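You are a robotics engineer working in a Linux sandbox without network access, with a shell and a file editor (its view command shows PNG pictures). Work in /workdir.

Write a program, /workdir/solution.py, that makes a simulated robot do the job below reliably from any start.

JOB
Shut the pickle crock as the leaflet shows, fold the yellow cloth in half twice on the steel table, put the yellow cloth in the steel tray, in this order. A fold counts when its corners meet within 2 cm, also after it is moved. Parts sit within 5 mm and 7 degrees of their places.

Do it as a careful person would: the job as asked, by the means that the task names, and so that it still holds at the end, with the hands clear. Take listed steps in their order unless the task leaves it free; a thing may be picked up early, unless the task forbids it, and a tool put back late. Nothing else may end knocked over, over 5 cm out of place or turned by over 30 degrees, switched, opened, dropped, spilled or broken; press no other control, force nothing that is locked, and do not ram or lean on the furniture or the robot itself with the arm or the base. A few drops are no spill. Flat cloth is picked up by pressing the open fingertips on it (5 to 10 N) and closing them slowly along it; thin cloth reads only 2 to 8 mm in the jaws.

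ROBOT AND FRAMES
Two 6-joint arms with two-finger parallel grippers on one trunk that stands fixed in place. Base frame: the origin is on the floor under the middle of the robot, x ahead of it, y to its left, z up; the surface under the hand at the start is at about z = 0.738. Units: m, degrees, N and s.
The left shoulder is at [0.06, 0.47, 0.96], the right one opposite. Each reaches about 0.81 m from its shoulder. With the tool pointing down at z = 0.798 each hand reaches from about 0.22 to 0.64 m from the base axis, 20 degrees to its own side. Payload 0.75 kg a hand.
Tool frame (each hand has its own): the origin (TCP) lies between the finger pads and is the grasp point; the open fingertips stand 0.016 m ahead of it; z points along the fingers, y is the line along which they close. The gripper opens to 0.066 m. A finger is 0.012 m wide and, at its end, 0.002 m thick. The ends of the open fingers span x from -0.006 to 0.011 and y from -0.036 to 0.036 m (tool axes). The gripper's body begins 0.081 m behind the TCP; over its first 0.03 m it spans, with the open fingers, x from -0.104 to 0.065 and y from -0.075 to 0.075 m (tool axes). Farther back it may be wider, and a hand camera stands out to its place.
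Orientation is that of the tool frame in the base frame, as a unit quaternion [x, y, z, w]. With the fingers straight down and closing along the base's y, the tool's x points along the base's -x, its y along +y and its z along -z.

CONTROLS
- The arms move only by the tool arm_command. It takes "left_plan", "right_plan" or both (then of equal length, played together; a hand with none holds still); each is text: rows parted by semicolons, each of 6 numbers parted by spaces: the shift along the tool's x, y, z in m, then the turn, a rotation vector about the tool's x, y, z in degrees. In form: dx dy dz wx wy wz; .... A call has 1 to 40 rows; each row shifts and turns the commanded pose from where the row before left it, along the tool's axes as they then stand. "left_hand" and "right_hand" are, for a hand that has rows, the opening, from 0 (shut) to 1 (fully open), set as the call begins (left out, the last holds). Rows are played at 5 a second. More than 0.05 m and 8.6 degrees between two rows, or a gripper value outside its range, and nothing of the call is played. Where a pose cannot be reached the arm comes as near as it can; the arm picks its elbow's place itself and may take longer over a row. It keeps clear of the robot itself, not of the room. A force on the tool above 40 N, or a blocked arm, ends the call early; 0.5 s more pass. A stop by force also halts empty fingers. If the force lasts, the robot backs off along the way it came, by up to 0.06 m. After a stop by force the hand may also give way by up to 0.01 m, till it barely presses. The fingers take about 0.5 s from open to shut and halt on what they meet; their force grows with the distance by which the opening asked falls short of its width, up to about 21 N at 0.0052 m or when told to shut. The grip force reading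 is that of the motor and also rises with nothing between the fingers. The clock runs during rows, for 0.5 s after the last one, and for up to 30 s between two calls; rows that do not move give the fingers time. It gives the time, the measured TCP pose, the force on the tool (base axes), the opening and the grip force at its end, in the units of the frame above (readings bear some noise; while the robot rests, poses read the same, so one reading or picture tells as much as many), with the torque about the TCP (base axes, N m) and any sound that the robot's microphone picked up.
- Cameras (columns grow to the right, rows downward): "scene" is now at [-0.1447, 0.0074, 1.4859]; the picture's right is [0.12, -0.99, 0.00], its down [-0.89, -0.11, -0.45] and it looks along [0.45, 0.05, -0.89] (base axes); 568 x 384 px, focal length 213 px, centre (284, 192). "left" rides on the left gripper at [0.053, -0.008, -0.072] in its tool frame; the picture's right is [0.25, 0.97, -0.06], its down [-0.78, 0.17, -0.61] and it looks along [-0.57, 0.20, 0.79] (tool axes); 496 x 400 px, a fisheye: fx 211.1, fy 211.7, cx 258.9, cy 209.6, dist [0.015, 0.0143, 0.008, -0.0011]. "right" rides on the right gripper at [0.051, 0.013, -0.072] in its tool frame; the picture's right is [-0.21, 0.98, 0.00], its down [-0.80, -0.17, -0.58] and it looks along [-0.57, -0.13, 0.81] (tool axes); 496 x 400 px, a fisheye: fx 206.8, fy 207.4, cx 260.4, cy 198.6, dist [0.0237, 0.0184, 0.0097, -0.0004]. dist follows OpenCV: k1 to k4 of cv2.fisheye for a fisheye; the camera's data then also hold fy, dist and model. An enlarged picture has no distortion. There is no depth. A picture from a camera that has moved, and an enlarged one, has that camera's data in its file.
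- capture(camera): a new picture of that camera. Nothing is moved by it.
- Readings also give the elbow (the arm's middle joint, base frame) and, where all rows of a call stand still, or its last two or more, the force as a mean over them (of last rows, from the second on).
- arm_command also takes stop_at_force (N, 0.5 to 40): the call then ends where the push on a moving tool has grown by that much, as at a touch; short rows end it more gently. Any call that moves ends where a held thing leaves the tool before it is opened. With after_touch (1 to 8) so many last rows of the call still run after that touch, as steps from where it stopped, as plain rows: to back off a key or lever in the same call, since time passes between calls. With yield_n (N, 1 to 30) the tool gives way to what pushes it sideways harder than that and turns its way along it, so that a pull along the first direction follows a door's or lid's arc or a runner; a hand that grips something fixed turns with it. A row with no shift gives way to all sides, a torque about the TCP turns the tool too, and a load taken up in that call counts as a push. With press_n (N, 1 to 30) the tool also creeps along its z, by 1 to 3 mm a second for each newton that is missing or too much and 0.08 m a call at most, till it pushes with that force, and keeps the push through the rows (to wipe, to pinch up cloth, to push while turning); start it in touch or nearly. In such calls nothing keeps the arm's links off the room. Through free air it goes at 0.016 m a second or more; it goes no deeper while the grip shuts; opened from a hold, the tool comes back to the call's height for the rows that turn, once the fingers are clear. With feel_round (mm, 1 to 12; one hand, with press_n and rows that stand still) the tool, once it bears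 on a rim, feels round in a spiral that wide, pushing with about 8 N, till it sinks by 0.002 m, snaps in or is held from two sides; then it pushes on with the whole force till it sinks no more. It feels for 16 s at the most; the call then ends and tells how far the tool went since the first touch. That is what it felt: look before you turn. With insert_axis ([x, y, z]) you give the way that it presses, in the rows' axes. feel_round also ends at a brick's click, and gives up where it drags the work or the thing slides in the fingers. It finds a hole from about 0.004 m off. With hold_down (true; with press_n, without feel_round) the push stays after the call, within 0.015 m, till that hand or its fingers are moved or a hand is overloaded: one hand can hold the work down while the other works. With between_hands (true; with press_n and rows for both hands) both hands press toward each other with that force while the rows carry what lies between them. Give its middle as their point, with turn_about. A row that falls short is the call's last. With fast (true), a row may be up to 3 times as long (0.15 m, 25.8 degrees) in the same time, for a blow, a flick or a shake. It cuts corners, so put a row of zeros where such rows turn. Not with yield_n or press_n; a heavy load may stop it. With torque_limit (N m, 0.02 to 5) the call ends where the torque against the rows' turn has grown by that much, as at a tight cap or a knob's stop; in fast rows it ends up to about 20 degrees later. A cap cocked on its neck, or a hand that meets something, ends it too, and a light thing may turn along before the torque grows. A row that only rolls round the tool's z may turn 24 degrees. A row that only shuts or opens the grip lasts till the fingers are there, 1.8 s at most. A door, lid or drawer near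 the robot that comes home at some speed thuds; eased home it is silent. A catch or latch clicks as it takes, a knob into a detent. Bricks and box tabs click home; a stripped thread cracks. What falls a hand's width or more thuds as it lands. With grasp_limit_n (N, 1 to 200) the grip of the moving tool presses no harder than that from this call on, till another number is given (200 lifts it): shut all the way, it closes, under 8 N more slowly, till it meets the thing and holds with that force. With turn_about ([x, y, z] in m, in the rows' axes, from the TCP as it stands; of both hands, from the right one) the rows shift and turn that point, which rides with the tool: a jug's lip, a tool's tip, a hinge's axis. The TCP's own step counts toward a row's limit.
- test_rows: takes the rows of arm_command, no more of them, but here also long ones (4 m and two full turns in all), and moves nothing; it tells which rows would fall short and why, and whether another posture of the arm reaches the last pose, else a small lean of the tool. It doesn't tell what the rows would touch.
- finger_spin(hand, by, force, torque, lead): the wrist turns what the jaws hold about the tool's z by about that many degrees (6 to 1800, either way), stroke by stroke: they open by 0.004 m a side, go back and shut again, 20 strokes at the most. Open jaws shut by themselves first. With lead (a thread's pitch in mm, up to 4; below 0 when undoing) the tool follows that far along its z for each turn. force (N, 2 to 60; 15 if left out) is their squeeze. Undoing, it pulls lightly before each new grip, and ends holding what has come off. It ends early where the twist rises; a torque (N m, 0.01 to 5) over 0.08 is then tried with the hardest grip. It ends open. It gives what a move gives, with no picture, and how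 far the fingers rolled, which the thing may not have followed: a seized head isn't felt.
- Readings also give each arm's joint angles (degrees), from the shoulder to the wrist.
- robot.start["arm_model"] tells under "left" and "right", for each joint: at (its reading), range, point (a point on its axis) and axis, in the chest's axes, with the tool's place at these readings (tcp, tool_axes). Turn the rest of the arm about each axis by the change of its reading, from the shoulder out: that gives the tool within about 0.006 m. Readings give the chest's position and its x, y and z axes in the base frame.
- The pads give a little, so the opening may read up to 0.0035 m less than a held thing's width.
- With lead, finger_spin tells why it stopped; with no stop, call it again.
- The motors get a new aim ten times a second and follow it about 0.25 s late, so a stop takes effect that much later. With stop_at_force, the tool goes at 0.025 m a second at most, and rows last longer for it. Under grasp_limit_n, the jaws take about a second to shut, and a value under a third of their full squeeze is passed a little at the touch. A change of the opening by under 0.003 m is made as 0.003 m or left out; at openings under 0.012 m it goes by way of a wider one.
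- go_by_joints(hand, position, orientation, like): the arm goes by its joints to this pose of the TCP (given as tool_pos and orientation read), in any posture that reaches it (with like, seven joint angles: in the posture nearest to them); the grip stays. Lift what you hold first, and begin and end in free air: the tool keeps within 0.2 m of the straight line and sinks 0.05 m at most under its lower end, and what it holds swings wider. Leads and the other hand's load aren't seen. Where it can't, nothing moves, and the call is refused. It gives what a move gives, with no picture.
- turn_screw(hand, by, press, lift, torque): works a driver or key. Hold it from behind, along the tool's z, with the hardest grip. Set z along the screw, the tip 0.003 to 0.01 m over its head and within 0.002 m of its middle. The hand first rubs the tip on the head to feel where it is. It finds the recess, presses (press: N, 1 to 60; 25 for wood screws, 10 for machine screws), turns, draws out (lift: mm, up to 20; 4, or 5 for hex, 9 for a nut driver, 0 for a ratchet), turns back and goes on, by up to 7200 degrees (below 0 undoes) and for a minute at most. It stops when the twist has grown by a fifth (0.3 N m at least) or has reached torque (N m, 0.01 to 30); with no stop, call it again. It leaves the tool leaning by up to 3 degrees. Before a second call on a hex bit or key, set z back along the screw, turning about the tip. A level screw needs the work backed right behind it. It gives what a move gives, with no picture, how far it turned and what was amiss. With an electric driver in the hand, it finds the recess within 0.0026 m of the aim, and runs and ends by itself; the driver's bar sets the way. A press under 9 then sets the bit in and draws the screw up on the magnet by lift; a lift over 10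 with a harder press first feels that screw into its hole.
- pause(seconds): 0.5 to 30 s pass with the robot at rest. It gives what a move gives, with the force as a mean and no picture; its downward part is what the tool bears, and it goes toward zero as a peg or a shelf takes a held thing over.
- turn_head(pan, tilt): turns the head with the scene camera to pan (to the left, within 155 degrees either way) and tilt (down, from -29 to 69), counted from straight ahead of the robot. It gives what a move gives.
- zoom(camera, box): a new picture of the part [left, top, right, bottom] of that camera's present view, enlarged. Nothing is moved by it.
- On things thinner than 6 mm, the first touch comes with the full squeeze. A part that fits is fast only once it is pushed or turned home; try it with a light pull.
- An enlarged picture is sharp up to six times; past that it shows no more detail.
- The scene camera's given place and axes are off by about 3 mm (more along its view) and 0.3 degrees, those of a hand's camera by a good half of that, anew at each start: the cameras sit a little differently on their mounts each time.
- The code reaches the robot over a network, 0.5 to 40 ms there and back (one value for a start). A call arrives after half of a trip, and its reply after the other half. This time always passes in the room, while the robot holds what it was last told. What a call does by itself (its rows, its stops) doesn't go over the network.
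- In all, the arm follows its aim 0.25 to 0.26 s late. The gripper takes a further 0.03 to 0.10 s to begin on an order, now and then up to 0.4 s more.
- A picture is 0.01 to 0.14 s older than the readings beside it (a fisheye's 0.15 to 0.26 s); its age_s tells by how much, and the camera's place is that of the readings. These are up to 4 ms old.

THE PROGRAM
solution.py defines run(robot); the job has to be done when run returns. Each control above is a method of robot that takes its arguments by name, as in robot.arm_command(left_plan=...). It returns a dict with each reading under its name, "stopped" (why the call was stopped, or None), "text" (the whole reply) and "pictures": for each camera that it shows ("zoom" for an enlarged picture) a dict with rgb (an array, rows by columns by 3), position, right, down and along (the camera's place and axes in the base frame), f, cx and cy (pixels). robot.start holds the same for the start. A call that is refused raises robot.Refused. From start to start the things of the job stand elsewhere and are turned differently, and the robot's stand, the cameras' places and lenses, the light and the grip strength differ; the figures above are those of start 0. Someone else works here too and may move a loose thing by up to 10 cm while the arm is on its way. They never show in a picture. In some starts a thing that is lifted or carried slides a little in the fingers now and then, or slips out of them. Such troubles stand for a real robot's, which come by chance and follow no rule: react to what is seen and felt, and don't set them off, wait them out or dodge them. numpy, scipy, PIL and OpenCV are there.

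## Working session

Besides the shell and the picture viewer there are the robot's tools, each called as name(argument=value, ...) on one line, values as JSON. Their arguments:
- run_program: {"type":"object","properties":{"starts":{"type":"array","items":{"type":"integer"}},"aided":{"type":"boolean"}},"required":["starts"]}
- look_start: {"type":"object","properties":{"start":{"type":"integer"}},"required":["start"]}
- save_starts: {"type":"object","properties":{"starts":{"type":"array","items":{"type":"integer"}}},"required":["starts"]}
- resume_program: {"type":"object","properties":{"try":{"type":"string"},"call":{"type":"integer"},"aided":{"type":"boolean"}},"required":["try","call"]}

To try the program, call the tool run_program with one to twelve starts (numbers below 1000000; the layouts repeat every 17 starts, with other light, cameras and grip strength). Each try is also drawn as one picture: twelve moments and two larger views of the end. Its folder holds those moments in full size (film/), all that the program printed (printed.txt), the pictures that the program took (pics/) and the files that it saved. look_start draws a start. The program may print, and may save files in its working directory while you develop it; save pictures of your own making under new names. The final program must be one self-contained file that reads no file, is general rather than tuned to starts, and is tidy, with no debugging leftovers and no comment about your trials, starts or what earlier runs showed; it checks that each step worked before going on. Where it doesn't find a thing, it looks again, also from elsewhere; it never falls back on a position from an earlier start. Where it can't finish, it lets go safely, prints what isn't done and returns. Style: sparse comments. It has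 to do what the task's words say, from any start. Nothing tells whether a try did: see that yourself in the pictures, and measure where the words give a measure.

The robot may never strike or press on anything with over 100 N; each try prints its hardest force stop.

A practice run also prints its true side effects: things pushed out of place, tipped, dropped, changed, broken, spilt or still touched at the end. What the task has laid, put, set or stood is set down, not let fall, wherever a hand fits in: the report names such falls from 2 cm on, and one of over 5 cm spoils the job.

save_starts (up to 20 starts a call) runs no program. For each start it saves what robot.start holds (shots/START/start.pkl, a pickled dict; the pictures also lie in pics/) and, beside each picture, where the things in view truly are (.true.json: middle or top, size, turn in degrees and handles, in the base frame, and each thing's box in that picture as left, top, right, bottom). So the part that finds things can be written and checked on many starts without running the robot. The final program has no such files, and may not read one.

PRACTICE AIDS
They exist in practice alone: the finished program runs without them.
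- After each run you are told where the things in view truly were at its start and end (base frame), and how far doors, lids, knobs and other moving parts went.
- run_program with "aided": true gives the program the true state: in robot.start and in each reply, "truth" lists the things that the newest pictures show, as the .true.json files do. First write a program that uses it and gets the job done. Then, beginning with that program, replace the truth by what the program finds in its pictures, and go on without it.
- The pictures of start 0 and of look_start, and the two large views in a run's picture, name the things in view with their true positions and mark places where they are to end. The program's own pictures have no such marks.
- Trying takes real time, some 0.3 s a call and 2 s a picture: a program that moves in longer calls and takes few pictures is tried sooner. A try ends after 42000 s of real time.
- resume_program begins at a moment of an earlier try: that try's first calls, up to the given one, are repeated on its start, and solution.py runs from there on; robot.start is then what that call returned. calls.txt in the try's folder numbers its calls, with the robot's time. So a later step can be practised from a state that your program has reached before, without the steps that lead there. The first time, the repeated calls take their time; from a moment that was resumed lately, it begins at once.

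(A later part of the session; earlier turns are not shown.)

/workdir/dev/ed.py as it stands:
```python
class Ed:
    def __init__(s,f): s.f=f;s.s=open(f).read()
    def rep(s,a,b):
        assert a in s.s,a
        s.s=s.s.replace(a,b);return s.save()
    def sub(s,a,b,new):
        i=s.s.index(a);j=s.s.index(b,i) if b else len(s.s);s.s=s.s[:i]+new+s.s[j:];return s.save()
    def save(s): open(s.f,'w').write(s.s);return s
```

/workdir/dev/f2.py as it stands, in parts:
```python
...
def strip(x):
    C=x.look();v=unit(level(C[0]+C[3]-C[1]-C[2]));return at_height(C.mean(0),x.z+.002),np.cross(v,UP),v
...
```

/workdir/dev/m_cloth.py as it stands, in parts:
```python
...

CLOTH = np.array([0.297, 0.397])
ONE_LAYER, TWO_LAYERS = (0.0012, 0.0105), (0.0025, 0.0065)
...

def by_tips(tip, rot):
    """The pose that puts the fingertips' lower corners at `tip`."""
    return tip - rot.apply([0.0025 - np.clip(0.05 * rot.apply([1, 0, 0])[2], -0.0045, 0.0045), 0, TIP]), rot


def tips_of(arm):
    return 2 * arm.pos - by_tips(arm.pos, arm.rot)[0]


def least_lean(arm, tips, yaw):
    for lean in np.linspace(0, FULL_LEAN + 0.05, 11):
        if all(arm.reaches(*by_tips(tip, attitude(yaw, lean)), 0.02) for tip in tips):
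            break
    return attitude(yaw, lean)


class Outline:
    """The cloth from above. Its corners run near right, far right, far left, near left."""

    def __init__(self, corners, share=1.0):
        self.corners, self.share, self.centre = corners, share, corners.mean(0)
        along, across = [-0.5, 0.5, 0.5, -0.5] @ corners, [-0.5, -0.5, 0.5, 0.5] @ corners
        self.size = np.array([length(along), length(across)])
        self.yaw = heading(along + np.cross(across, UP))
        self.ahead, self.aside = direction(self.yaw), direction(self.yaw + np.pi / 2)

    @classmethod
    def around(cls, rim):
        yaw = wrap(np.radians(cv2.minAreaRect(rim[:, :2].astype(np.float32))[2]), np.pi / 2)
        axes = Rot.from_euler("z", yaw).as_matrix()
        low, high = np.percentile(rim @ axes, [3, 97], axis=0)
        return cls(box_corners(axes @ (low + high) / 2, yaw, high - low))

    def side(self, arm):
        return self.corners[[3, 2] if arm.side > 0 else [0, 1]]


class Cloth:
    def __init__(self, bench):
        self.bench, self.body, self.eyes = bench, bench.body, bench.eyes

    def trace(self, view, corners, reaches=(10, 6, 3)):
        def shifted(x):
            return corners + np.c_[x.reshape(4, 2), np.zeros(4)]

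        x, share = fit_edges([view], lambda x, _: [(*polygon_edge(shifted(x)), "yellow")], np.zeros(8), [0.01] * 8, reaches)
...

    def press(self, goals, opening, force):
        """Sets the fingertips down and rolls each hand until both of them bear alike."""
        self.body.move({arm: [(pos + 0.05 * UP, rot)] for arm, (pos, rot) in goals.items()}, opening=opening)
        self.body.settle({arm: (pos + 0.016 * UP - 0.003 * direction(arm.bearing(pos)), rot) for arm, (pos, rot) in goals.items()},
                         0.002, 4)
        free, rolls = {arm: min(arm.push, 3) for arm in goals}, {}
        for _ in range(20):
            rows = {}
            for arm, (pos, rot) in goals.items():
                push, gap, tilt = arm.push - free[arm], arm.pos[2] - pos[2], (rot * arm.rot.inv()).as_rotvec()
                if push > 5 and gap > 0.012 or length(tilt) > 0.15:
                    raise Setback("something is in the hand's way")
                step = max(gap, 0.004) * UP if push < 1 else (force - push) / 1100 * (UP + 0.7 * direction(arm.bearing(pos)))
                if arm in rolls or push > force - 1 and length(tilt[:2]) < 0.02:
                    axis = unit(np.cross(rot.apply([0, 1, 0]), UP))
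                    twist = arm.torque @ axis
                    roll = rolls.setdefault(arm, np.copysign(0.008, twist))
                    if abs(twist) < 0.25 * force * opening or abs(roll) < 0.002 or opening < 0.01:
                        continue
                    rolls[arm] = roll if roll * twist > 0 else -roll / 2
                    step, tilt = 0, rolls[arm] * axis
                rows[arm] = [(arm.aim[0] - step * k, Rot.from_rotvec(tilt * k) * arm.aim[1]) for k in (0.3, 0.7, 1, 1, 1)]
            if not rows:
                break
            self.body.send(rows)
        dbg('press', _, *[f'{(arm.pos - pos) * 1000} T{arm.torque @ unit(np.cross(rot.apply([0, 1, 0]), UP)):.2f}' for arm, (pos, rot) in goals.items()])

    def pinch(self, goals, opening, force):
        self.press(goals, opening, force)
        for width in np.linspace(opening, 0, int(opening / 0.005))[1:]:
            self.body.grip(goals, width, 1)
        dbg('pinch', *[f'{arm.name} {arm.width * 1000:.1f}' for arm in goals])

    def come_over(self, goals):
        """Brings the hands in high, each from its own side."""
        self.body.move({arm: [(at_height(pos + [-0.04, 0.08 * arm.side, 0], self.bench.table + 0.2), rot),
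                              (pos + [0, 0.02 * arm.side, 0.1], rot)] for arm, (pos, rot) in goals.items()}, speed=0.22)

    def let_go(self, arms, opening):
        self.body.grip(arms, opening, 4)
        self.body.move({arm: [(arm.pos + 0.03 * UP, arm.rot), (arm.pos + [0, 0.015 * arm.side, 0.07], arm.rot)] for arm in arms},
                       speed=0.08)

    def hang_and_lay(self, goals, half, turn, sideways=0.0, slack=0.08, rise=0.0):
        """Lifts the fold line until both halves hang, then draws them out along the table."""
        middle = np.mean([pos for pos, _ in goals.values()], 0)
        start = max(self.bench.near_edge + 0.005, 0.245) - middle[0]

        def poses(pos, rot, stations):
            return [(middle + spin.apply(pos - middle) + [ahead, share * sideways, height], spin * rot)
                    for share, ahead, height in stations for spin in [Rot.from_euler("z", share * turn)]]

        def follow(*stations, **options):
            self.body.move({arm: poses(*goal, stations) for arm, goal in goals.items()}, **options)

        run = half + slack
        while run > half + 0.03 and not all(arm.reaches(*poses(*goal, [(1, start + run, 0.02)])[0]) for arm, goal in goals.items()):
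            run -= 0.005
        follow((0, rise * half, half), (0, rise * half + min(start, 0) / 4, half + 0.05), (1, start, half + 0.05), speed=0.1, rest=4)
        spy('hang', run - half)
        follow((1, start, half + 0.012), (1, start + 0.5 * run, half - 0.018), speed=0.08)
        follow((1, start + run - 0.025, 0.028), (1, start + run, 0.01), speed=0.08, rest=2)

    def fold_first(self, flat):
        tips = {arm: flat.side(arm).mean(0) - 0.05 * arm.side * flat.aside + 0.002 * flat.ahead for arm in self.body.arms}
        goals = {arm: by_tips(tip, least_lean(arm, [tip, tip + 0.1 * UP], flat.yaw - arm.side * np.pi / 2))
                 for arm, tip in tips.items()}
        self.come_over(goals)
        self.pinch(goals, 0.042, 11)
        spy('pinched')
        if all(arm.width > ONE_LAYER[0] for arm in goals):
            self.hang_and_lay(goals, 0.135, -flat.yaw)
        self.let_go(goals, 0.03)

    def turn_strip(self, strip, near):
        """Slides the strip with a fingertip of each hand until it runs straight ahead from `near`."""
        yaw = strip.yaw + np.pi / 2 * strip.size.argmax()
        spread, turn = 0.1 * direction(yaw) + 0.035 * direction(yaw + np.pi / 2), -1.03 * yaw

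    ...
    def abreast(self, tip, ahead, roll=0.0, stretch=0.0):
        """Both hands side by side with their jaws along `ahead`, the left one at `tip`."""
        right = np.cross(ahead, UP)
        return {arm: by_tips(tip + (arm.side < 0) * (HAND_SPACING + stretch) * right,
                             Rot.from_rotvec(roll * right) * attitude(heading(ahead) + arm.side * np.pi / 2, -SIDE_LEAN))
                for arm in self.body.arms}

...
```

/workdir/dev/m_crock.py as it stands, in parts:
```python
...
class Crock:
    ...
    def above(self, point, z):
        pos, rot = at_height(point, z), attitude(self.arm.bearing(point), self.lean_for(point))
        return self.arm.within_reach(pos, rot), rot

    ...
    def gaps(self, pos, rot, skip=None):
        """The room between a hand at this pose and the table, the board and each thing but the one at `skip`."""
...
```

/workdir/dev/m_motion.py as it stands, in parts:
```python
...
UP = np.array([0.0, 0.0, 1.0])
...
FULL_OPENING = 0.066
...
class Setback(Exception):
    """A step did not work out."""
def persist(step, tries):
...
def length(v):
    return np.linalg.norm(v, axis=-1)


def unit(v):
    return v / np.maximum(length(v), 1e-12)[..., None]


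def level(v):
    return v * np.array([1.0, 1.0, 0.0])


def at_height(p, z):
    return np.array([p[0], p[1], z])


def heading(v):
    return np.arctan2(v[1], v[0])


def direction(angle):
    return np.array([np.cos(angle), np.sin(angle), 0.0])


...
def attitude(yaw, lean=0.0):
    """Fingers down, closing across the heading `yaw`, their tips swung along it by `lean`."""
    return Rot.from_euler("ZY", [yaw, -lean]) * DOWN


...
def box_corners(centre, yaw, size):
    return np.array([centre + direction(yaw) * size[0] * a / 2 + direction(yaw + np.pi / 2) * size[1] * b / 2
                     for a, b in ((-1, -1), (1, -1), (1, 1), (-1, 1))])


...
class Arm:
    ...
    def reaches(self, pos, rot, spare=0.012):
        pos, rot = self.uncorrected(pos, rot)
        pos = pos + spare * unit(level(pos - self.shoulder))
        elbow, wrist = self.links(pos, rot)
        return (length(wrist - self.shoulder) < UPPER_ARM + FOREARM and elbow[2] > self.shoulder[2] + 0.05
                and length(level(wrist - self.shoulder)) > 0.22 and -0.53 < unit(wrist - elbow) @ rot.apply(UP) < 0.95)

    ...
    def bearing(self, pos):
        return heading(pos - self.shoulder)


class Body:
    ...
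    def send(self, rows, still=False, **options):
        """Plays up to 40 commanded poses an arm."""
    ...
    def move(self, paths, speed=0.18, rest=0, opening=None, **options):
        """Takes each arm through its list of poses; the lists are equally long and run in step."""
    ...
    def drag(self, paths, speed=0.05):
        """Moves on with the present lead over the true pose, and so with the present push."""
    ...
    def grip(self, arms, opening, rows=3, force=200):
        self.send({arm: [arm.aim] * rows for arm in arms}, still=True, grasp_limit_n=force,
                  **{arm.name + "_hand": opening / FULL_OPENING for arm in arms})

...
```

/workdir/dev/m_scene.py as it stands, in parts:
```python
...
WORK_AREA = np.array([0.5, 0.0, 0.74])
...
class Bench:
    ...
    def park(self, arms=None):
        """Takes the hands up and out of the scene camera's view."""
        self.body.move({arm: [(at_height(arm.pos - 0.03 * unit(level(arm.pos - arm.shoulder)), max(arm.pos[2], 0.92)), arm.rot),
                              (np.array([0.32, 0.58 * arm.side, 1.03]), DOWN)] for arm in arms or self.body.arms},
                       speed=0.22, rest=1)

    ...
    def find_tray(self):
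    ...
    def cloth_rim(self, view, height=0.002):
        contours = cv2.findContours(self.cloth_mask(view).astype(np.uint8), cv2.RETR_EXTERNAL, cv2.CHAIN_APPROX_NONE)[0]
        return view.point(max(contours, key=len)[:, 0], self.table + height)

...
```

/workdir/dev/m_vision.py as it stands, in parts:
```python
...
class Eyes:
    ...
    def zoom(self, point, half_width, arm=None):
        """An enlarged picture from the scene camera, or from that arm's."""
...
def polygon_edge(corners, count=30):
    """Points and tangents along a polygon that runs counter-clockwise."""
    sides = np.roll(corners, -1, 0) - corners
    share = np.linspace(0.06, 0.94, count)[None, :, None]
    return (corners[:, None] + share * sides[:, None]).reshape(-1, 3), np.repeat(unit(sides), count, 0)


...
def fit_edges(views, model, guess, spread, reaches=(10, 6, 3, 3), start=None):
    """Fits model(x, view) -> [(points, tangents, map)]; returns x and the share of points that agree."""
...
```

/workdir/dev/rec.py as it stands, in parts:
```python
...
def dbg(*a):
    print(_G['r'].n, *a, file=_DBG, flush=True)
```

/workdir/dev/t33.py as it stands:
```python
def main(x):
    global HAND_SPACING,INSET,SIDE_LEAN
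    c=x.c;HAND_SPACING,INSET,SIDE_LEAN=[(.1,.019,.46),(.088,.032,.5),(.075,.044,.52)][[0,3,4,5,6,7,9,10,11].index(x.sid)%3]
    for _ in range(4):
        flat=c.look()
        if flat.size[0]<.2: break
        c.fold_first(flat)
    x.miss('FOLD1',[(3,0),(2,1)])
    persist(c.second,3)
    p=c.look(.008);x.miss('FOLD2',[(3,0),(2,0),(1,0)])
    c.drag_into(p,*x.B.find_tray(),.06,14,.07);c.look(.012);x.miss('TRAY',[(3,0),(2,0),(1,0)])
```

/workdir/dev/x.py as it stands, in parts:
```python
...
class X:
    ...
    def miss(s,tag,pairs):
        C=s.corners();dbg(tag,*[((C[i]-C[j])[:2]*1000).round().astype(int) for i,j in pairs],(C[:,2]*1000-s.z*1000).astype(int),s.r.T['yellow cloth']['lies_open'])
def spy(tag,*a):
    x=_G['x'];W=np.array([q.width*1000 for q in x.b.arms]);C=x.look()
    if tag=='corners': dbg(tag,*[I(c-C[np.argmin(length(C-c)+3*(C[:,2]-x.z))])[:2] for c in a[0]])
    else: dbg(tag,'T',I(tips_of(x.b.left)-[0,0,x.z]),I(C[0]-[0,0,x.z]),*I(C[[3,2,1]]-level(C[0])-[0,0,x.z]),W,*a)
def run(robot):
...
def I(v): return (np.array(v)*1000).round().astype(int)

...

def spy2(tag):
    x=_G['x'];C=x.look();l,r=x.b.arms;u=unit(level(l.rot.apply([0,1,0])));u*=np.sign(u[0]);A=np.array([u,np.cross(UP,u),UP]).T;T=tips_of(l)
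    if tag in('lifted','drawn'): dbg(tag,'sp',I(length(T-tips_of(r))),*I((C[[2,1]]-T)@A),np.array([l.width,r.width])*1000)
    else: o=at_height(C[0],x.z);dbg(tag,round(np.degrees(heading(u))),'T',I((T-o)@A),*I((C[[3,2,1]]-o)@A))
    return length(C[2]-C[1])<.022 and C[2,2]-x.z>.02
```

```bash
cd /workdir/dev; python - <<'E'
from ed import Ed
e=Ed('m_cloth.py')
e.sub("CLOTH = np.array","def by_tips(",'''FLAT, STRIP, PACKET = np.array([(0.297, 0.397), (0.152, 0.397), (0.2, 0.155)])
LEAST_PLEAT, WHOLE_PACKET = 0.0012, 0.0055
HAND_SPACING, SIDE_LEAN, FULL_LEAN = 0.1, 0.46, 0.55


''')
e.rep("np.linspace(0, FULL_LEAN + 0.05, 11)","np.linspace(0, FULL_LEAN, 11)")
e.sub("class Outline:","    @classmethod",'''def abreast(arms, tip, ahead, roll=0.0, spacing=HAND_SPACING):
    """Both hands side by side with their jaws along `ahead`, the left one at `tip`."""
    right = np.cross(ahead, UP)
    return {arm: by_tips(tip + (arm.side < 0) * spacing * right,
                         Rot.from_rotvec(roll * right) * attitude(heading(ahead) + arm.side * np.pi / 2, -SIDE_LEAN))
            for arm in arms}


class Outline:
    """The cloth from above. Its corners run near right, far right, far left, near left."""

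    def __init__(self, corners, rim):
        self.corners, self.rim, self.centre = corners, rim, corners.mean(0)
        along, across = [-0.5, 0.5, 0.5, -0.5] @ corners, [-0.5, -0.5, 0.5, 0.5] @ corners
        self.size = np.array([length(along), length(across)])
        self.yaw = heading(along + np.cross(across, UP))
        self.ahead, self.aside = direction(self.yaw), direction(self.yaw + np.pi / 2)
        self.gaps = length(rim - corners[:, None]).min(1)

''')
e.rep("yaw, high - low))","yaw, high - low), rim)")
e.sub("class Cloth:","    def press(",'''    def matches(self, size, within):
        return max(*abs(self.size - size), *self.gaps) < within


def find_corners(view, corners, edges, reaches=(10, 6, 3)):
    def shifted(x):
        return corners + np.c_[x.reshape(-1, 2), np.zeros(len(corners))]

    zeros = np.zeros(2 * len(corners))
    return shifted(fit_edges([view], lambda x, _: [(*edge, "yellow") for edge in edges(shifted(x))], zeros, zeros + 0.01, reaches)[0])


def end_edges(corners):
    """The edge between two corners, given counter-clockwise, and the first bit of either side."""
    along, steps = corners[1] - corners[0], np.linspace(0.1, 1, 20)[:, None]
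    out = np.cross(unit(along), UP)
    for corner, sign in zip(corners, (1, -1)):
        yield corner + sign * steps * along / 2, 0 * steps + unit(along)
        yield corner - 0.04 * steps * out, 0 * steps + sign * out


class Cloth:
    def __init__(self, bench):
        self.bench, self.body, self.eyes, self.arms = bench, bench.body, bench.eyes, bench.body.arms
        self.holding = []
        self.folds = self.misses = 0

    def view(self):
        self.bench.park()
        return self.eyes.zoom(self.bench.cloth_rim(self.eyes.zoom(WORK_AREA, 0.68)).mean(0), 0.32)

    def outline(self, view):
        rim = self.bench.cloth_rim(view, 0.002 + 0.002 * self.folds)
        outline = Outline(find_corners(view, Outline.around(rim).corners, lambda corners: [polygon_edge(corners)]), rim)
        dbg('look', I(outline.centre[:2]), I(outline.size), round(np.degrees(outline.yaw), 1), I(outline.gaps))
        return outline

    def find_end(self, view, end):
        """The left corner at the cloth's near (-1) or far (1) end, and the way the cloth runs there."""
        rim = self.bench.cloth_rim(view, 0.003)
        corners = Outline.around(rim[end * rim[:, 0] > max(end * rim[:, 0]) - 0.08]).corners
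        right, left = find_corners(view, corners[[1, 2] if end > 0 else [3, 0]], end_edges)[::end]
        return left, np.cross(unit(left - right), UP)

''').rep("\n\n\n    def matches","\n\n    def matches")
e.sub("    def pinch(","    def come_over(",'''    def pinch(self, goals, opening, force):
        """Gathers a pleat and lifts it clear of the table."""
        self.press(goals, opening, force)
        self.holding = list(goals)
        for width in np.linspace(opening, 0, int(opening / 0.005))[1:]:
            self.body.grip(goals, width, 1)
        shut = [arm.width for arm in goals]
        for _ in range(2):
            self.body.send({arm: [(arm.reading[0] + up * UP, arm.aim[1]) for up in (0, 0.006, 0.012, 0.015, 0.015)] for arm in goals},
                           still=True)
        dbg('pinch', np.array(shut) * 1000, np.array([arm.width for arm in goals]) * 1000, I([arm.pos[2] - goals[arm][0][2] for arm in goals]))
        if min(arm.width for arm in goals) < LEAST_PLEAT:
            raise Setback("the fingers have missed the cloth")

''')
e.rep('''        self.body.move({arm: [(pos + 0.05 * UP, rot)] for arm, (pos, rot) in goals.items()}, opening=opening)
''','''        self.body.move({arm: [(at_height(pos + [-0.04, 0.08 * arm.side, 0], self.bench.table + 0.2), rot),
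                              (pos + [0, 0.02 * arm.side, 0.1], rot), (pos + 0.05 * UP, rot)]
                        for arm, (pos, rot) in goals.items()}, 0.2, opening=opening)
''')
e.sub("    def come_over(",None,'''    def let_go(self, arms, opening):
        self.holding = []
        self.body.grip(arms, opening, 4)
        self.body.move({arm: [(arm.pos + 0.03 * UP, arm.rot), (arm.pos + [0, 0.015 * arm.side, 0.07], arm.rot)] for arm in arms}, 0.08)

    def set_down(self):
        """Lays down whatever the fingers hold, drawing it out away from the table's edge."""
        arms = self.holding
        if arms:
            tips = np.mean([tips_of(arm) for arm in arms], 0)
            drop = max(tips[2] - self.bench.table - 0.015, 0)
            step = [np.clip(0.44 - tips[0], 0, max(2 * drop - 0.1, 0)), 0, -drop]
            self.body.send({arm: [(arm.aim[0] + k * np.array(step), arm.aim[1]) for k in np.linspace(0, 1, 20)] for arm in arms}, still=True)
            self.let_go(arms, 0.045)

    def hang_and_lay(self, goals, yaw, drop, way=1, rise=0.0):
        """Lifts the cloth until `drop` of it hangs free, and draws it out on the table away from (1) or toward the robot."""
        middle = np.mean([pos for pos, _ in goals.values()], 0)
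        near = max(self.bench.near_edge + 0.005, 0.245) + 0.04 * (way < 0) - middle[0]

        def poses(pos, rot, stations):
            return [(middle + spin.apply(pos - middle) + [ahead, 0, height], spin * rot)
                    for share, ahead, height in stations for spin in [Rot.from_euler("z", -share * yaw)]]

        def follow(*stations, **options):
            self.body.move({arm: poses(*goal, stations) for arm, goal in goals.items()}, **options)

        for run in drop + np.linspace(0.08, 0, 9):
            if all(arm.reaches(*poses(*goal, [(1, near + run, 0.02 if way > 0 else drop + 0.05)])[0]) for arm, goal in goals.items()):
                break
        start, end = (near, near + run)[::way]
        follow((0, rise * drop, drop), (0, rise * drop + min(start, 0) / 4, drop + 0.05), (1, start, drop + 0.05), speed=0.1, rest=4)
        spy('hang', round(run - drop, 2))
        follow((1, start, drop + 0.012), (1, end - way * (0.95 * drop - 0.02), drop - 0.018), speed=0.08)
        follow((1, end - way * 0.025, 0.028), (1, end, 0.01), speed=0.08, rest=2)
        self.let_go(goals, 0.03)

    def spread_out(self, outline):
        """Hangs the cloth up by its straighter long edge, so that it falls open, and lays it down again."""
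        corners = outline.rim[np.argmax(outline.rim @ box_corners(np.zeros(3), outline.yaw, (1, 1)).T, axis=0)]
        near, far = corners[[3, 0]], corners[[2, 1]]
        end = 1 if length(far[0] - far[1]) * (far[:, 0].max() < 0.62) - outline.gaps[[1, 2]].sum() > length(near[0] - near[1]) - outline.gaps[[0, 3]].sum() + 0.02 else -1
        left, right = far if end > 0 else near
        aside = unit(left - right)
        ahead = np.cross(aside, UP)
        goals = {arm: by_tips(corner - 0.02 * end * ahead - 0.018 * arm.side * aside, attitude(heading(ahead) - arm.side * np.pi / 2, 0.5))
                 for arm, corner in zip(self.arms, (left, right))}
        self.folds = self.misses = 0
        self.pinch(goals, 0.034, 11)
        self.hang_and_lay(goals, heading(ahead), FLAT[0] - 0.035, end, -0.4 * end)

    def fold_first(self, flat):
        """Lifts the cloth by its middle line, so that the halves hang together."""
        tips = {arm: flat.side(arm).mean(0) - 0.05 * arm.side * flat.aside + 0.001 * flat.ahead for arm in self.arms}
        goals = {arm: by_tips(tip, least_lean(arm, [tip, tip + 0.1 * UP], flat.yaw - arm.side * np.pi / 2))
                 for arm, tip in tips.items()}
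        self.pinch(goals, 0.042, 11)
        self.hang_and_lay(goals, flat.yaw, FLAT[0] / 2 - 0.014)
        self.folds = 1

    def turn_strip(self, strip, near):
        """Slides the strip with a fingertip of each hand until it runs straight ahead from `near`."""
        yaw = strip.yaw + np.pi / 2 * strip.size.argmax()
        spread, turn = 0.1 * direction(yaw) + 0.035 * direction(yaw + np.pi / 2), -1.03 * yaw

        def pose(arm, share, centre):
            spin = Rot.from_euler("z", share * turn)
            tip = centre + spin.apply(arm.side * spread * (1 + 0.02 * share))
            lean = Rot.from_rotvec(0.48 * direction(arm.bearing(tip) - np.pi / 2))
            return by_tips(tip, lean * spin * attitude(-0.5 * arm.side - turn / 2))

        end = np.array([near + strip.size.max() / 2, np.clip(strip.centre[1], -0.01, 0.01), strip.centre[2]])
        while end[1] < 0.07 and not self.body.left.reaches(*pose(self.body.left, 1, end), 0.02):
            end[1] += 0.005
        turned = end - [0.06, 0, 0] if yaw > 0.8 else end
        goals = {arm: pose(arm, 0, strip.centre) for arm in self.arms}
        self.press(goals, 0.004, 7)
        self.body.drag({arm: [pose(arm, share, strip.centre + share * (turned - strip.centre)) for share in np.linspace(0, 1, 13)[1:]]
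                        + [pose(arm, 1, end)] for arm in goals})
        self.let_go(goals, 0.004)

    def carry(self, tip, ahead, *stations, speed=0.08, rest=2, **options):
        """Takes both hands abreast through stations of (way ahead of `tip`, height over the table, roll)."""
        poses = [abreast(self.arms, at_height(tip + on * ahead, self.bench.table + up), ahead, roll, HAND_SPACING + 0.005)
                 for on, up, roll in stations]
        self.body.move({arm: [pose[arm] for pose in poses] for arm in self.arms}, speed, rest, **options)

    def fold_second(self, corner, ahead):
        """Pinches both layers of the strip's near end, draws the strip within reach, and lays that end on the far one."""
        inset, hem, left = 0.02 + 0.004 * self.misses, 0.04 + 0.002 * self.misses, self.body.left
        tip = at_height(corner + inset * np.cross(ahead, UP) + (hem / 2 - 0.002) * ahead, self.bench.table)
        self.misses += 1
        self.pinch(abreast(self.arms, tip, ahead), hem + 0.004, 12)
        self.carry(tip, ahead, (0.01, 0.055, 0))
        spy2('lifted')
        lowest = min((self.bench.cloth_rim(self.eyes.zoom(tip + 0.05 * ahead, 0.2)) - tips_of(left)) @ ahead)
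        dbg('lowest', I(lowest))
        if lowest < -0.012:
            raise Setback("the lower layer is not in the fingers")
        far = np.array([max(self.bench.near_edge + 0.01, 0.32) + PACKET[0], (2 * tip[1] + HAND_SPACING / 2) / 3, self.bench.table])
        self.carry(far, direction(0), (-0.26, 0.12, 0), (-0.255, 0.19, 0))
        spy2('drawn')

        corner, ahead = self.find_end(self.eyes.zoom(far, 0.25), 1)
        offset = (inset - 0.006) * np.cross(ahead, UP) - (hem - 0.003) * ahead
        self.carry(corner + offset, ahead, (-0.16, 0.16, 0), (-0.08, 0.115, 0))
        for _ in range(3):
            tip = corner + offset
            self.carry(tip, ahead, (-0.022, 0.06, 0), (0, 0.018, 0.1))
            corner = self.see_corner(corner, ahead)
            spy2('over', I((corner + offset - tips_of(left)) @ ahead))
            if (corner + offset - tips_of(left)) @ ahead < 0.006:
                break
        self.holding, self.folds = [], 2
        for width in (0.016, 0.028, 0.04):
            self.carry(tip, ahead, (width / 2, 0.018 + width / 8, 0.25), opening=width, rest=0)
        self.carry(tip, ahead, (0.02 + SWEEP, 0.024, 0.3), (0.02 + SWEEP, 0.07, 0.3), speed=0.04)
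        spy2('swept')
        for behind, roll in ((0.062, 0.06), (0.052, 0.03), (0.048, 0.02)):
            self.smooth(behind, roll)

    def see_corner(self, corner, ahead):
        """The far left corner in the left hand's camera."""
        view = self.eyes.zoom(corner, 0.07, self.body.left)
        corner = corner + np.percentile((self.bench.cloth_rim(view, 0.003) - corner) @ ahead, 92) * ahead
        return find_corners(view, np.array([corner + 0.08 * np.cross(ahead, UP), corner]), lambda c: [*end_edges(c)][2:], (30, 12, 5))[1]

    def smooth(self, behind, roll):
        """One finger of each hand pins the cloth while the other strokes its pinched end flat."""
        corner, ahead = self.find_end(self.view(), 1)
        self.press(abreast(self.arms, corner + 0.02 * np.cross(ahead, UP) - behind * ahead, ahead, roll), 0.004, 6)
        for width in np.linspace(0.004, FULL_OPENING, 6)[1:]:
            self.body.send({arm: [(arm.aim[0] + 0.007 * ahead, arm.aim[1])] * 2 for arm in self.arms}, still=True,
                           left_hand=width / FULL_OPENING, right_hand=width / FULL_OPENING)
        spy2('ironed')
        self.let_go(self.arms, FULL_OPENING)

    def fold(self):
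        """Does the step that the cloth's outline calls for, until it lies folded twice."""
        self.set_down()
        near = max(self.bench.near_edge + 0.033, 0.258)
        for _ in range(8):
            view = self.view()
            outline = self.outline(view)
            spy('state', self.folds)
            if self.folds == 2 and outline.matches(PACKET, 0.04):
                return
            if self.folds == 0 and outline.matches(FLAT, 0.016):
                self.fold_first(outline)
            elif self.folds == 1 and outline.matches(STRIP, 0.018):
                self.turn_strip(outline, near)
            elif self.folds == 1 and outline.matches(STRIP[::-1], 0.08):
                corner, ahead = self.find_end(view, -1)
                if corner[0] + min(STRIP[0] * ahead[1], 0) > near - 0.02:
                    self.fold_second(corner, ahead)
                else:
                    self.turn_strip(outline, near)
            else:
                self.spread_out(outline)
        raise Setback("the cloth does not lie as it should")

    def put_in_tray(self):
        """Takes the folded cloth by its closed side and draws it over the tray's rim."""
        arm, table = self.body.right, self.bench.table
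        self.set_down()
        packet = self.outline(self.view())
        tray, yaw = self.bench.find_tray()
        tip = at_height(packet.side(arm).mean(0) + (FULL_OPENING / 2 - 0.003) * packet.aside, table + 0.004)
        rot = least_lean(arm, [tip, tip + 0.1 * UP], packet.yaw)
        self.pinch({arm: by_tips(tip, Rot.from_rotvec(0.07 * packet.ahead) * rot)}, FULL_OPENING, 14)
        spy('grasp')
        aside = direction(yaw + np.pi / 2)
        before = tray + 0.19 * aside
        rot = least_lean(arm, [before], yaw)
        self.body.move({arm: [by_tips(before + 0.012 * UP, rot)]}, 0.06)
        spy('before')
        self.body.move({arm: [by_tips(tray + out * aside + up * UP, rot) for out, up in ((0.16, 0.06), (0.06, 0.055))]}, 0.06)
        spy('rim')
        self.body.move({arm: [by_tips(tray + out * aside + up * UP, rot) for out, up in ((0, 0.03), (-0.025, 0.015))]}, 0.06, rest=2)
        self.let_go([arm], 0.04)
''')
Ed('x.py').rep("def spy2(tag):","def spy2(tag,*a):").rep("*I((C[[3,2,1]]-o)@A))","*I((C[[3,2,1]]-o)@A),*a)").rep("dbg(tag,'T',I(tips_of(x.b.left)-[0,0,x.z]),I(C[0]-[0,0,x.z]),*I(C[[3,2,1]]-level(C[0])-[0,0,x.z]),W,*a)","dbg(tag,I(C[0]-[0,0,x.z]),*I(C[[3,2,1]]-level(C[0])-[0,0,x.z]),*a)").rep("s.r.T['yellow cloth']['lies_open'])","s.r.T['yellow cloth']['lies_open'],'max',I(length(level(C-C[:,None])).max()),I(length(C-C[:,None]).max()))")
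open('t34.py','w').write('''def main(x):
    global SWEEP
    c=x.c;SWEEP=[.012,.04][x.sid%2]
    persist(c.fold,4);x.miss('FOLD2',[(3,0),(2,0),(1,0)])
    t=x.r.T['cloth tray']['top'];c.put_in_tray();c.view();x.miss('TRAY',[(3,0),(2,0),(1,0)]);T=x.r.T
    dbg('TRAY at',I(np.subtract(T['yellow cloth']['centre'],T['cloth tray']['top'])),'moved',I(length(np.subtract(t,T['cloth tray']['top']))))
''')
E
./mk t34.py
```

```text
NAME fold_second SWEEP 1171
NAME fold_second SWEEP 1171
```

run_program(starts=[1,2,4,8,12,13,14,15], aided=true)

```text
start 1: the program ran to its end; ended at 227 s after 136 calls; force stops 0; side effects: none; picture: runs/051_start1/film.png
truly, at the start (base frame, m): wooden disc middle [0.422, 0.33, 0.776], turned -90.0 degrees; stone ring middle [0.445, 0.195, 0.764], turned -114.0 degrees; stone ring middle [0.554, 0.188, 0.764], turned -104.0 degrees; crock lid middle [0.342, 0.228, 0.776], turned -90.0 degrees; yellow cloth middle [0.468, -0.052, 0.749], its own corners [[0.306, 0.135, 0.748], [0.509, -0.113, 0.749], [0.602, -0.261, 0.748], [0.603, 0.138, 0.749]], 84% lying open; steel table top [0.6, -0.061, 0.747], turned -90.0 degrees; cloth tray top [0.442, -0.417, 0.751], turned -91.0 degrees; crock work board middle [0.446, 0.274, 0.751], turned -90.0 degrees; pickle crock middle [0.549, 0.316, 0.805], turned -90.0 degrees; steel tray middle [0.442, -0.417, 0.758], turned -91.0 degrees
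truly, at the end (base frame, m): wooden disc middle [0.422, 0.33, 0.776], turned -90.0 degrees; stone ring middle [0.445, 0.195, 0.764], turned -114.0 degrees; stone ring middle [0.554, 0.188, 0.764], turned -104.0 degrees; crock lid middle [0.342, 0.228, 0.776], turned -90.0 degrees; yellow cloth middle [0.607, -0.059, 0.756], its own corners [[0.555, 0.131, 0.75], [0.61, -0.239, 0.751], [0.625, -0.259, 0.756], [0.585, 0.118, 0.75]], 27% lying open; steel table top [0.6, -0.061, 0.747], turned -90.0 degrees; cloth tray top [0.442, -0.417, 0.751], turned -91.0 degrees; pickle crock middle [0.549, 0.316, 0.805], turned -90.0 degrees; pickle crock leaflet middle [0.78, 0.067, 0.88], turned -102.0 degrees; crock work board middle [0.446, 0.274, 0.751], turned -90.0 degrees; steel tray middle [0.442, -0.417, 0.758], turned -91.0 degrees
Trying again: a pose is out of reach
Trying again: a pose is out of reach
Trying again: a pose is out of reach

start 2: the program ran to its end; ended at 242 s after 146 calls; force stops 0; side effects: drying cloth is still touched; picture: runs/051_start2/film.png
truly, at the start (base frame, m): wooden disc middle [0.351, 0.365, 0.764], turned -114.0 degrees; stone ring middle [0.422, 0.167, 0.752], turned -15.0 degrees; stone ring middle [0.685, 0.168, 0.744], turned 126.0 degrees; crock lid middle [0.323, 0.223, 0.764], turned -92.0 degrees; yellow cloth middle [0.417, -0.063, 0.739], its own corners [[0.287, 0.134, 0.737], [0.271, -0.264, 0.74], [0.393, -0.135, 0.738], [0.582, 0.124, 0.737]], 87% lying open; steel table top [0.57, -0.075, 0.736], turned -92.0 degrees; cloth tray top [0.421, -0.4, 0.74], turned -85.0 degrees; pickle crock middle [0.533, 0.304, 0.793], turned -92.0 degrees; crock work board middle [0.429, 0.266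, 0.74], turned -92.0 degrees
truly, at the end (base frame, m): wooden disc middle [0.351, 0.365, 0.764], turned -114.0 degrees; stone ring middle [0.422, 0.167, 0.752], turned -15.0 degrees; stone ring middle [0.685, 0.168, 0.744], turned 126.0 degrees; crock lid middle [0.323, 0.223, 0.764], turned -92.0 degrees; yellow cloth middle [0.583, -0.059, 0.745], its own corners [[0.565, 0.146, 0.74], [0.617, -0.246, 0.737], [0.611, -0.256, 0.738], [0.576, 0.114, 0.74]], 30% lying open; steel table top [0.57, -0.075, 0.736], turned -92.0 degrees; cloth tray top [0.421, -0.4, 0.74], turned -85.0 degrees; pickle crock middle [0.533, 0.304, 0.793], turned -92.0 degrees; crock work board middle [0.429, 0.266, 0.74], turned -92.0 degrees; pickle crock leaflet middle [0.727, -0.124, 0.869], turned -84.0 degrees; steel tray middle [0.421, -0.4, 0.747], turned -85.0 degrees
Trying again: a pose is out of reach
Trying again: a pose is out of reach
Trying again: a pose is out of reach

start 4: the program ran to its end; ended at 332 s after 209 calls; force stops 0; side effects: none; picture: runs/051_start4/film.png
truly, at the start (base frame, m): wooden disc middle [0.449, 0.383, 0.765], turned -85.0 degrees; stone ring middle [0.465, 0.249, 0.753], turned 122.0 degrees; stone ring middle [0.652, 0.248, 0.751], turned 105.0 degrees; crock lid middle [0.379, 0.274, 0.765], turned -85.0 degrees; yellow cloth middle [0.555, -0.011, 0.737], its own corners [[0.394, 0.175, 0.737], [0.422, -0.221, 0.741], [0.719, -0.196, 0.737], [0.687, 0.2, 0.737]], 100% lying open; steel table top [0.664, 0.012, 0.736], turned -85.0 degrees; cloth tray top [0.581, -0.352, 0.74], turned -100.0 degrees; crock work board middle [0.478, 0.33, 0.74], turned -85.0 degrees; pickle crock middle [0.576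, 0.382, 0.794], turned -85.0 degrees
truly, at the end (base frame, m): wooden disc middle [0.449, 0.383, 0.765], turned -85.0 degrees; stone ring middle [0.465, 0.249, 0.753], turned 122.0 degrees; stone ring middle [0.652, 0.248, 0.751], turned 105.0 degrees; crock lid middle [0.379, 0.274, 0.765], turned -85.0 degrees; yellow cloth middle [0.564, -0.324, 0.746], its own corners [[0.66, -0.264, 0.743], [0.672, -0.269, 0.745], [0.662, -0.28, 0.752], [0.661, -0.265, 0.741]], 24% lying open; steel table top [0.664, 0.012, 0.736], turned -85.0 degrees; cloth tray top [0.581, -0.352, 0.74], turned -100.0 degrees; pickle crock middle [0.576, 0.382, 0.794], turned -85.0 degrees; crock work board middle [0.478, 0.33, 0.74], turned -85.0 degrees; steel tray middle [0.581, -0.352, 0.747], turned -100.0 degrees
Trying again: a pose is out of reach
Trying again: a pose is out of reach

start 8: the program ran to its end; ended at 299 s after 200 calls; force stops 0; side effects: none; picture: runs/051_start8/film.png
truly, at the start (base frame, m): wooden disc middle [0.459, 0.389, 0.765], turned -90.0 degrees; stone ring middle [0.471, 0.257, 0.752], turned 86.0 degrees; stone ring middle [0.642, 0.259, 0.752], turned 176.0 degrees; crock lid middle [0.379, 0.287, 0.764], turned -90.0 degrees; yellow cloth middle [0.495, -0.011, 0.737], its own corners [[0.352, 0.189, 0.737], [0.342, -0.207, 0.74], [0.64, -0.211, 0.737], [0.647, 0.186, 0.737]], 100% lying open; steel table top [0.638, -0.001, 0.736], turned -90.0 degrees; cloth tray top [0.502, -0.33, 0.74], turned -88.0 degrees; steel tray middle [0.502, -0.33, 0.747], turned -88.0 degrees; crock work board middle [0.483, 0.334, 0.74], turned -90.0 degrees; pickle crock middle [0.586, 0.376, 0.793], turned -90.0 degrees
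truly, at the end (base frame, m): wooden disc middle [0.459, 0.389, 0.765], turned -90.0 degrees; stone ring middle [0.471, 0.257, 0.752], turned 86.0 degrees; stone ring middle [0.642, 0.259, 0.752], turned 176.0 degrees; crock lid middle [0.379, 0.287, 0.764], turned -90.0 degrees; yellow cloth middle [0.501, -0.312, 0.747], its own corners [[0.584, -0.237, 0.742], [0.587, -0.238, 0.745], [0.579, -0.248, 0.751], [0.584, -0.238, 0.741]], 23% lying open; steel table top [0.638, -0.001, 0.736], turned -90.0 degrees; cloth tray top [0.502, -0.33, 0.74], turned -88.0 degrees; crock work board middle [0.483, 0.334, 0.74], turned -90.0 degrees; pickle crock middle [0.586, 0.376, 0.793], turned -90.0 degrees; steel tray middle [0.502, -0.33, 0.747], turned -88.0 degrees
Trying again: a pose is out of reach

start 12: the program ran to its end; ended at 385 s after 242 calls; force stops 0; side effects: drying cloth is still touched; picture: runs/051_start12/film.png
truly, at the start (base frame, m): wooden disc middle [0.475, 0.447, 0.778], turned -96.0 degrees; stone ring middle [0.501, 0.3, 0.766], turned -44.0 degrees; stone ring middle [0.732, 0.301, 0.758], turned 173.0 degrees; crock lid middle [0.385, 0.355, 0.778], turned -96.0 degrees; yellow cloth middle [0.446, 0.055, 0.75], its own corners [[0.313, 0.261, 0.75], [0.285, -0.135, 0.754], [0.582, -0.153, 0.75], [0.607, 0.244, 0.751]], 100% lying open; steel table top [0.61, 0.04, 0.75], turned -96.0 degrees; cloth tray top [0.449, -0.284, 0.754], turned -106.0 degrees; crock work board middle [0.493, 0.39, 0.754], turned -96.0 degrees; steel tray middle [0.449, -0.284, 0.761], turned -106.0 degrees; pickle crock middle [0.6, 0.421, 0.807], turned -96.0 degrees
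truly, at the end (base frame, m): wooden disc middle [0.475, 0.447, 0.778], turned -96.0 degrees; stone ring middle [0.501, 0.3, 0.766], turned -44.0 degrees; stone ring middle [0.732, 0.301, 0.758], turned 173.0 degrees; crock lid middle [0.385, 0.355, 0.778], turned -96.0 degrees; yellow cloth middle [0.443, 0.012, 0.761], its own corners [[0.64, 0.063, 0.752], [0.281, 0.103, 0.795], [0.259, 0.085, 0.761], [0.645, 0.053, 0.75]], 45% lying open; steel table top [0.61, 0.04, 0.75], turned -96.0 degrees; cloth tray top [0.449, -0.284, 0.754], turned -106.0 degrees; steel tray middle [0.449, -0.284, 0.761], turned -106.0 degrees; crock work board middle [0.493, 0.39, 0.754], turned -96.0 degrees
Trying again: the lower layer is not in the fingers
Trying again: the lower layer is not in the fingers
Trying again: the lower layer is not in the fingers

start 13: the program ran to its end; ended at 334 s after 228 calls; force stops 0; side effects: none; picture: runs/051_start13/film.png
truly, at the start (base frame, m): wooden disc middle [0.327, 0.364, 0.776], turned 174.0 degrees; stone ring middle [0.47, 0.175, 0.764], turned 171.0 degrees; stone ring middle [0.6, 0.15, 0.756], turned -88.0 degrees; crock lid middle [0.292, 0.224, 0.776], turned -88.0 degrees; yellow cloth middle [0.404, -0.069, 0.748], its own corners [[0.25, 0.122, 0.748], [0.263, -0.275, 0.752], [0.561, -0.261, 0.748], [0.544, 0.136, 0.748]], 100% lying open; steel table top [0.562, -0.053, 0.747], turned -88.0 degrees; cloth tray top [0.453, -0.405, 0.751], turned -96.0 degrees; crock work board middle [0.394, 0.275, 0.751], turned -88.0 degrees; pickle crock middle [0.495, 0.321, 0.805], turned -88.0 degrees
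truly, at the end (base frame, m): wooden disc middle [0.327, 0.364, 0.776], turned 174.0 degrees; stone ring middle [0.47, 0.175, 0.764], turned 171.0 degrees; stone ring middle [0.6, 0.15, 0.756], turned -88.0 degrees; crock lid middle [0.292, 0.224, 0.776], turned -88.0 degrees; yellow cloth middle [0.449, -0.387, 0.757], its own corners [[0.529, -0.317, 0.755], [0.54, -0.322, 0.761], [0.537, -0.335, 0.762], [0.532, -0.311, 0.756]], 24% lying open; steel table top [0.562, -0.053, 0.747], turned -88.0 degrees; cloth tray top [0.453, -0.405, 0.751], turned -96.0 degrees; steel tray middle [0.453, -0.405, 0.758], turned -96.0 degrees; pickle crock middle [0.495, 0.321, 0.805], turned -88.0 degrees; crock work board middle [0.394, 0.275, 0.751], turned -88.0 degrees

start 14: the program ran to its end; ended at 325 s after 221 calls; force stops 0; side effects: none; picture: runs/051_start14/film.png
truly, at the start (base frame, m): wooden disc middle [0.376, 0.424, 0.762], turned -57.0 degrees; stone ring middle [0.636, 0.227, 0.742], turned 176.0 degrees; stone ring middle [0.467, 0.24, 0.75], turned 176.0 degrees; crock lid middle [0.315, 0.282, 0.762], turned -93.0 degrees; yellow cloth middle [0.383, -0.01, 0.734], its own corners [[0.251, 0.197, 0.734], [0.22, -0.198, 0.738], [0.517, -0.218, 0.734], [0.545, 0.178, 0.735]], 100% lying open; steel table top [0.558, -0.02, 0.734], turned -93.0 degrees; cloth tray top [0.372, -0.345, 0.737], turned -84.0 degrees; pickle crock middle [0.527, 0.359, 0.791], turned -93.0 degrees; crock work board middle [0.422, 0.323, 0.737], turned -93.0 degrees; steel tray middle [0.372, -0.345, 0.744], turned -84.0 degrees; pickle crock leaflet middle [0.743, -0.065, 0.866], turned -84.0 degrees
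truly, at the end (base frame, m): wooden disc middle [0.376, 0.424, 0.762], turned -57.0 degrees; stone ring middle [0.636, 0.227, 0.742], turned 176.0 degrees; stone ring middle [0.467, 0.24, 0.75], turned 176.0 degrees; crock lid middle [0.315, 0.282, 0.762], turned -93.0 degrees; yellow cloth middle [0.37, -0.325, 0.745], its own corners [[0.443, -0.241, 0.74], [0.446, -0.247, 0.741], [0.438, -0.249, 0.743], [0.442, -0.242, 0.738]], 23% lying open; steel table top [0.558, -0.02, 0.734], turned -93.0 degrees; cloth tray top [0.372, -0.345, 0.737], turned -84.0 degrees; steel tray middle [0.372, -0.345, 0.744], turned -84.0 degrees; pickle crock middle [0.527, 0.359, 0.791], turned -93.0 degrees; crock work board middle [0.422, 0.323, 0.737], turned -93.0 degrees

start 15: the program ran to its end; ended at 310 s after 211 calls; force stops 0; side effects: none; picture: runs/051_start15/film.png
truly, at the start (base frame, m): wooden disc middle [0.378, 0.405, 0.765], turned -88.0 degrees; stone ring middle [0.437, 0.264, 0.753], turned -109.0 degrees; stone ring middle [0.518, 0.269, 0.753], turned -73.0 degrees; crock lid middle [0.302, 0.3, 0.765], turned -88.0 degrees; yellow cloth middle [0.397, 0.006, 0.737], its own corners [[0.24, 0.195, 0.737], [0.259, -0.201, 0.741], [0.556, -0.184, 0.737], [0.535, 0.213, 0.738]], 100% lying open; steel table top [0.572, 0.021, 0.736], turned -88.0 degrees; cloth tray top [0.423, -0.313, 0.74], turned -85.0 degrees; pickle crock middle [0.506, 0.396, 0.794], turned -88.0 degrees; crock work board middle [0.404, 0.35, 0.74], turned -88.0 degrees; steel tray middle [0.423, -0.313, 0.747], turned -85.0 degrees
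truly, at the end (base frame, m): wooden disc middle [0.378, 0.405, 0.765], turned -88.0 degrees; stone ring middle [0.437, 0.264, 0.753], turned -109.0 degrees; stone ring middle [0.518, 0.269, 0.753], turned -73.0 degrees; crock lid middle [0.302, 0.3, 0.765], turned -88.0 degrees; yellow cloth middle [0.423, -0.308, 0.747], its own corners [[0.513, -0.244, 0.743], [0.53, -0.254, 0.749], [0.522, -0.259, 0.749], [0.512, -0.24, 0.741]], 24% lying open; steel table top [0.572, 0.021, 0.736], turned -88.0 degrees; cloth tray top [0.423, -0.313, 0.74], turned -85.0 degrees; pickle crock middle [0.506, 0.396, 0.794], turned -88.0 degrees; crock work board middle [0.404, 0.35, 0.74], turned -88.0 degrees; steel tray middle [0.423, -0.313, 0.747], turned -85.0 degrees
```

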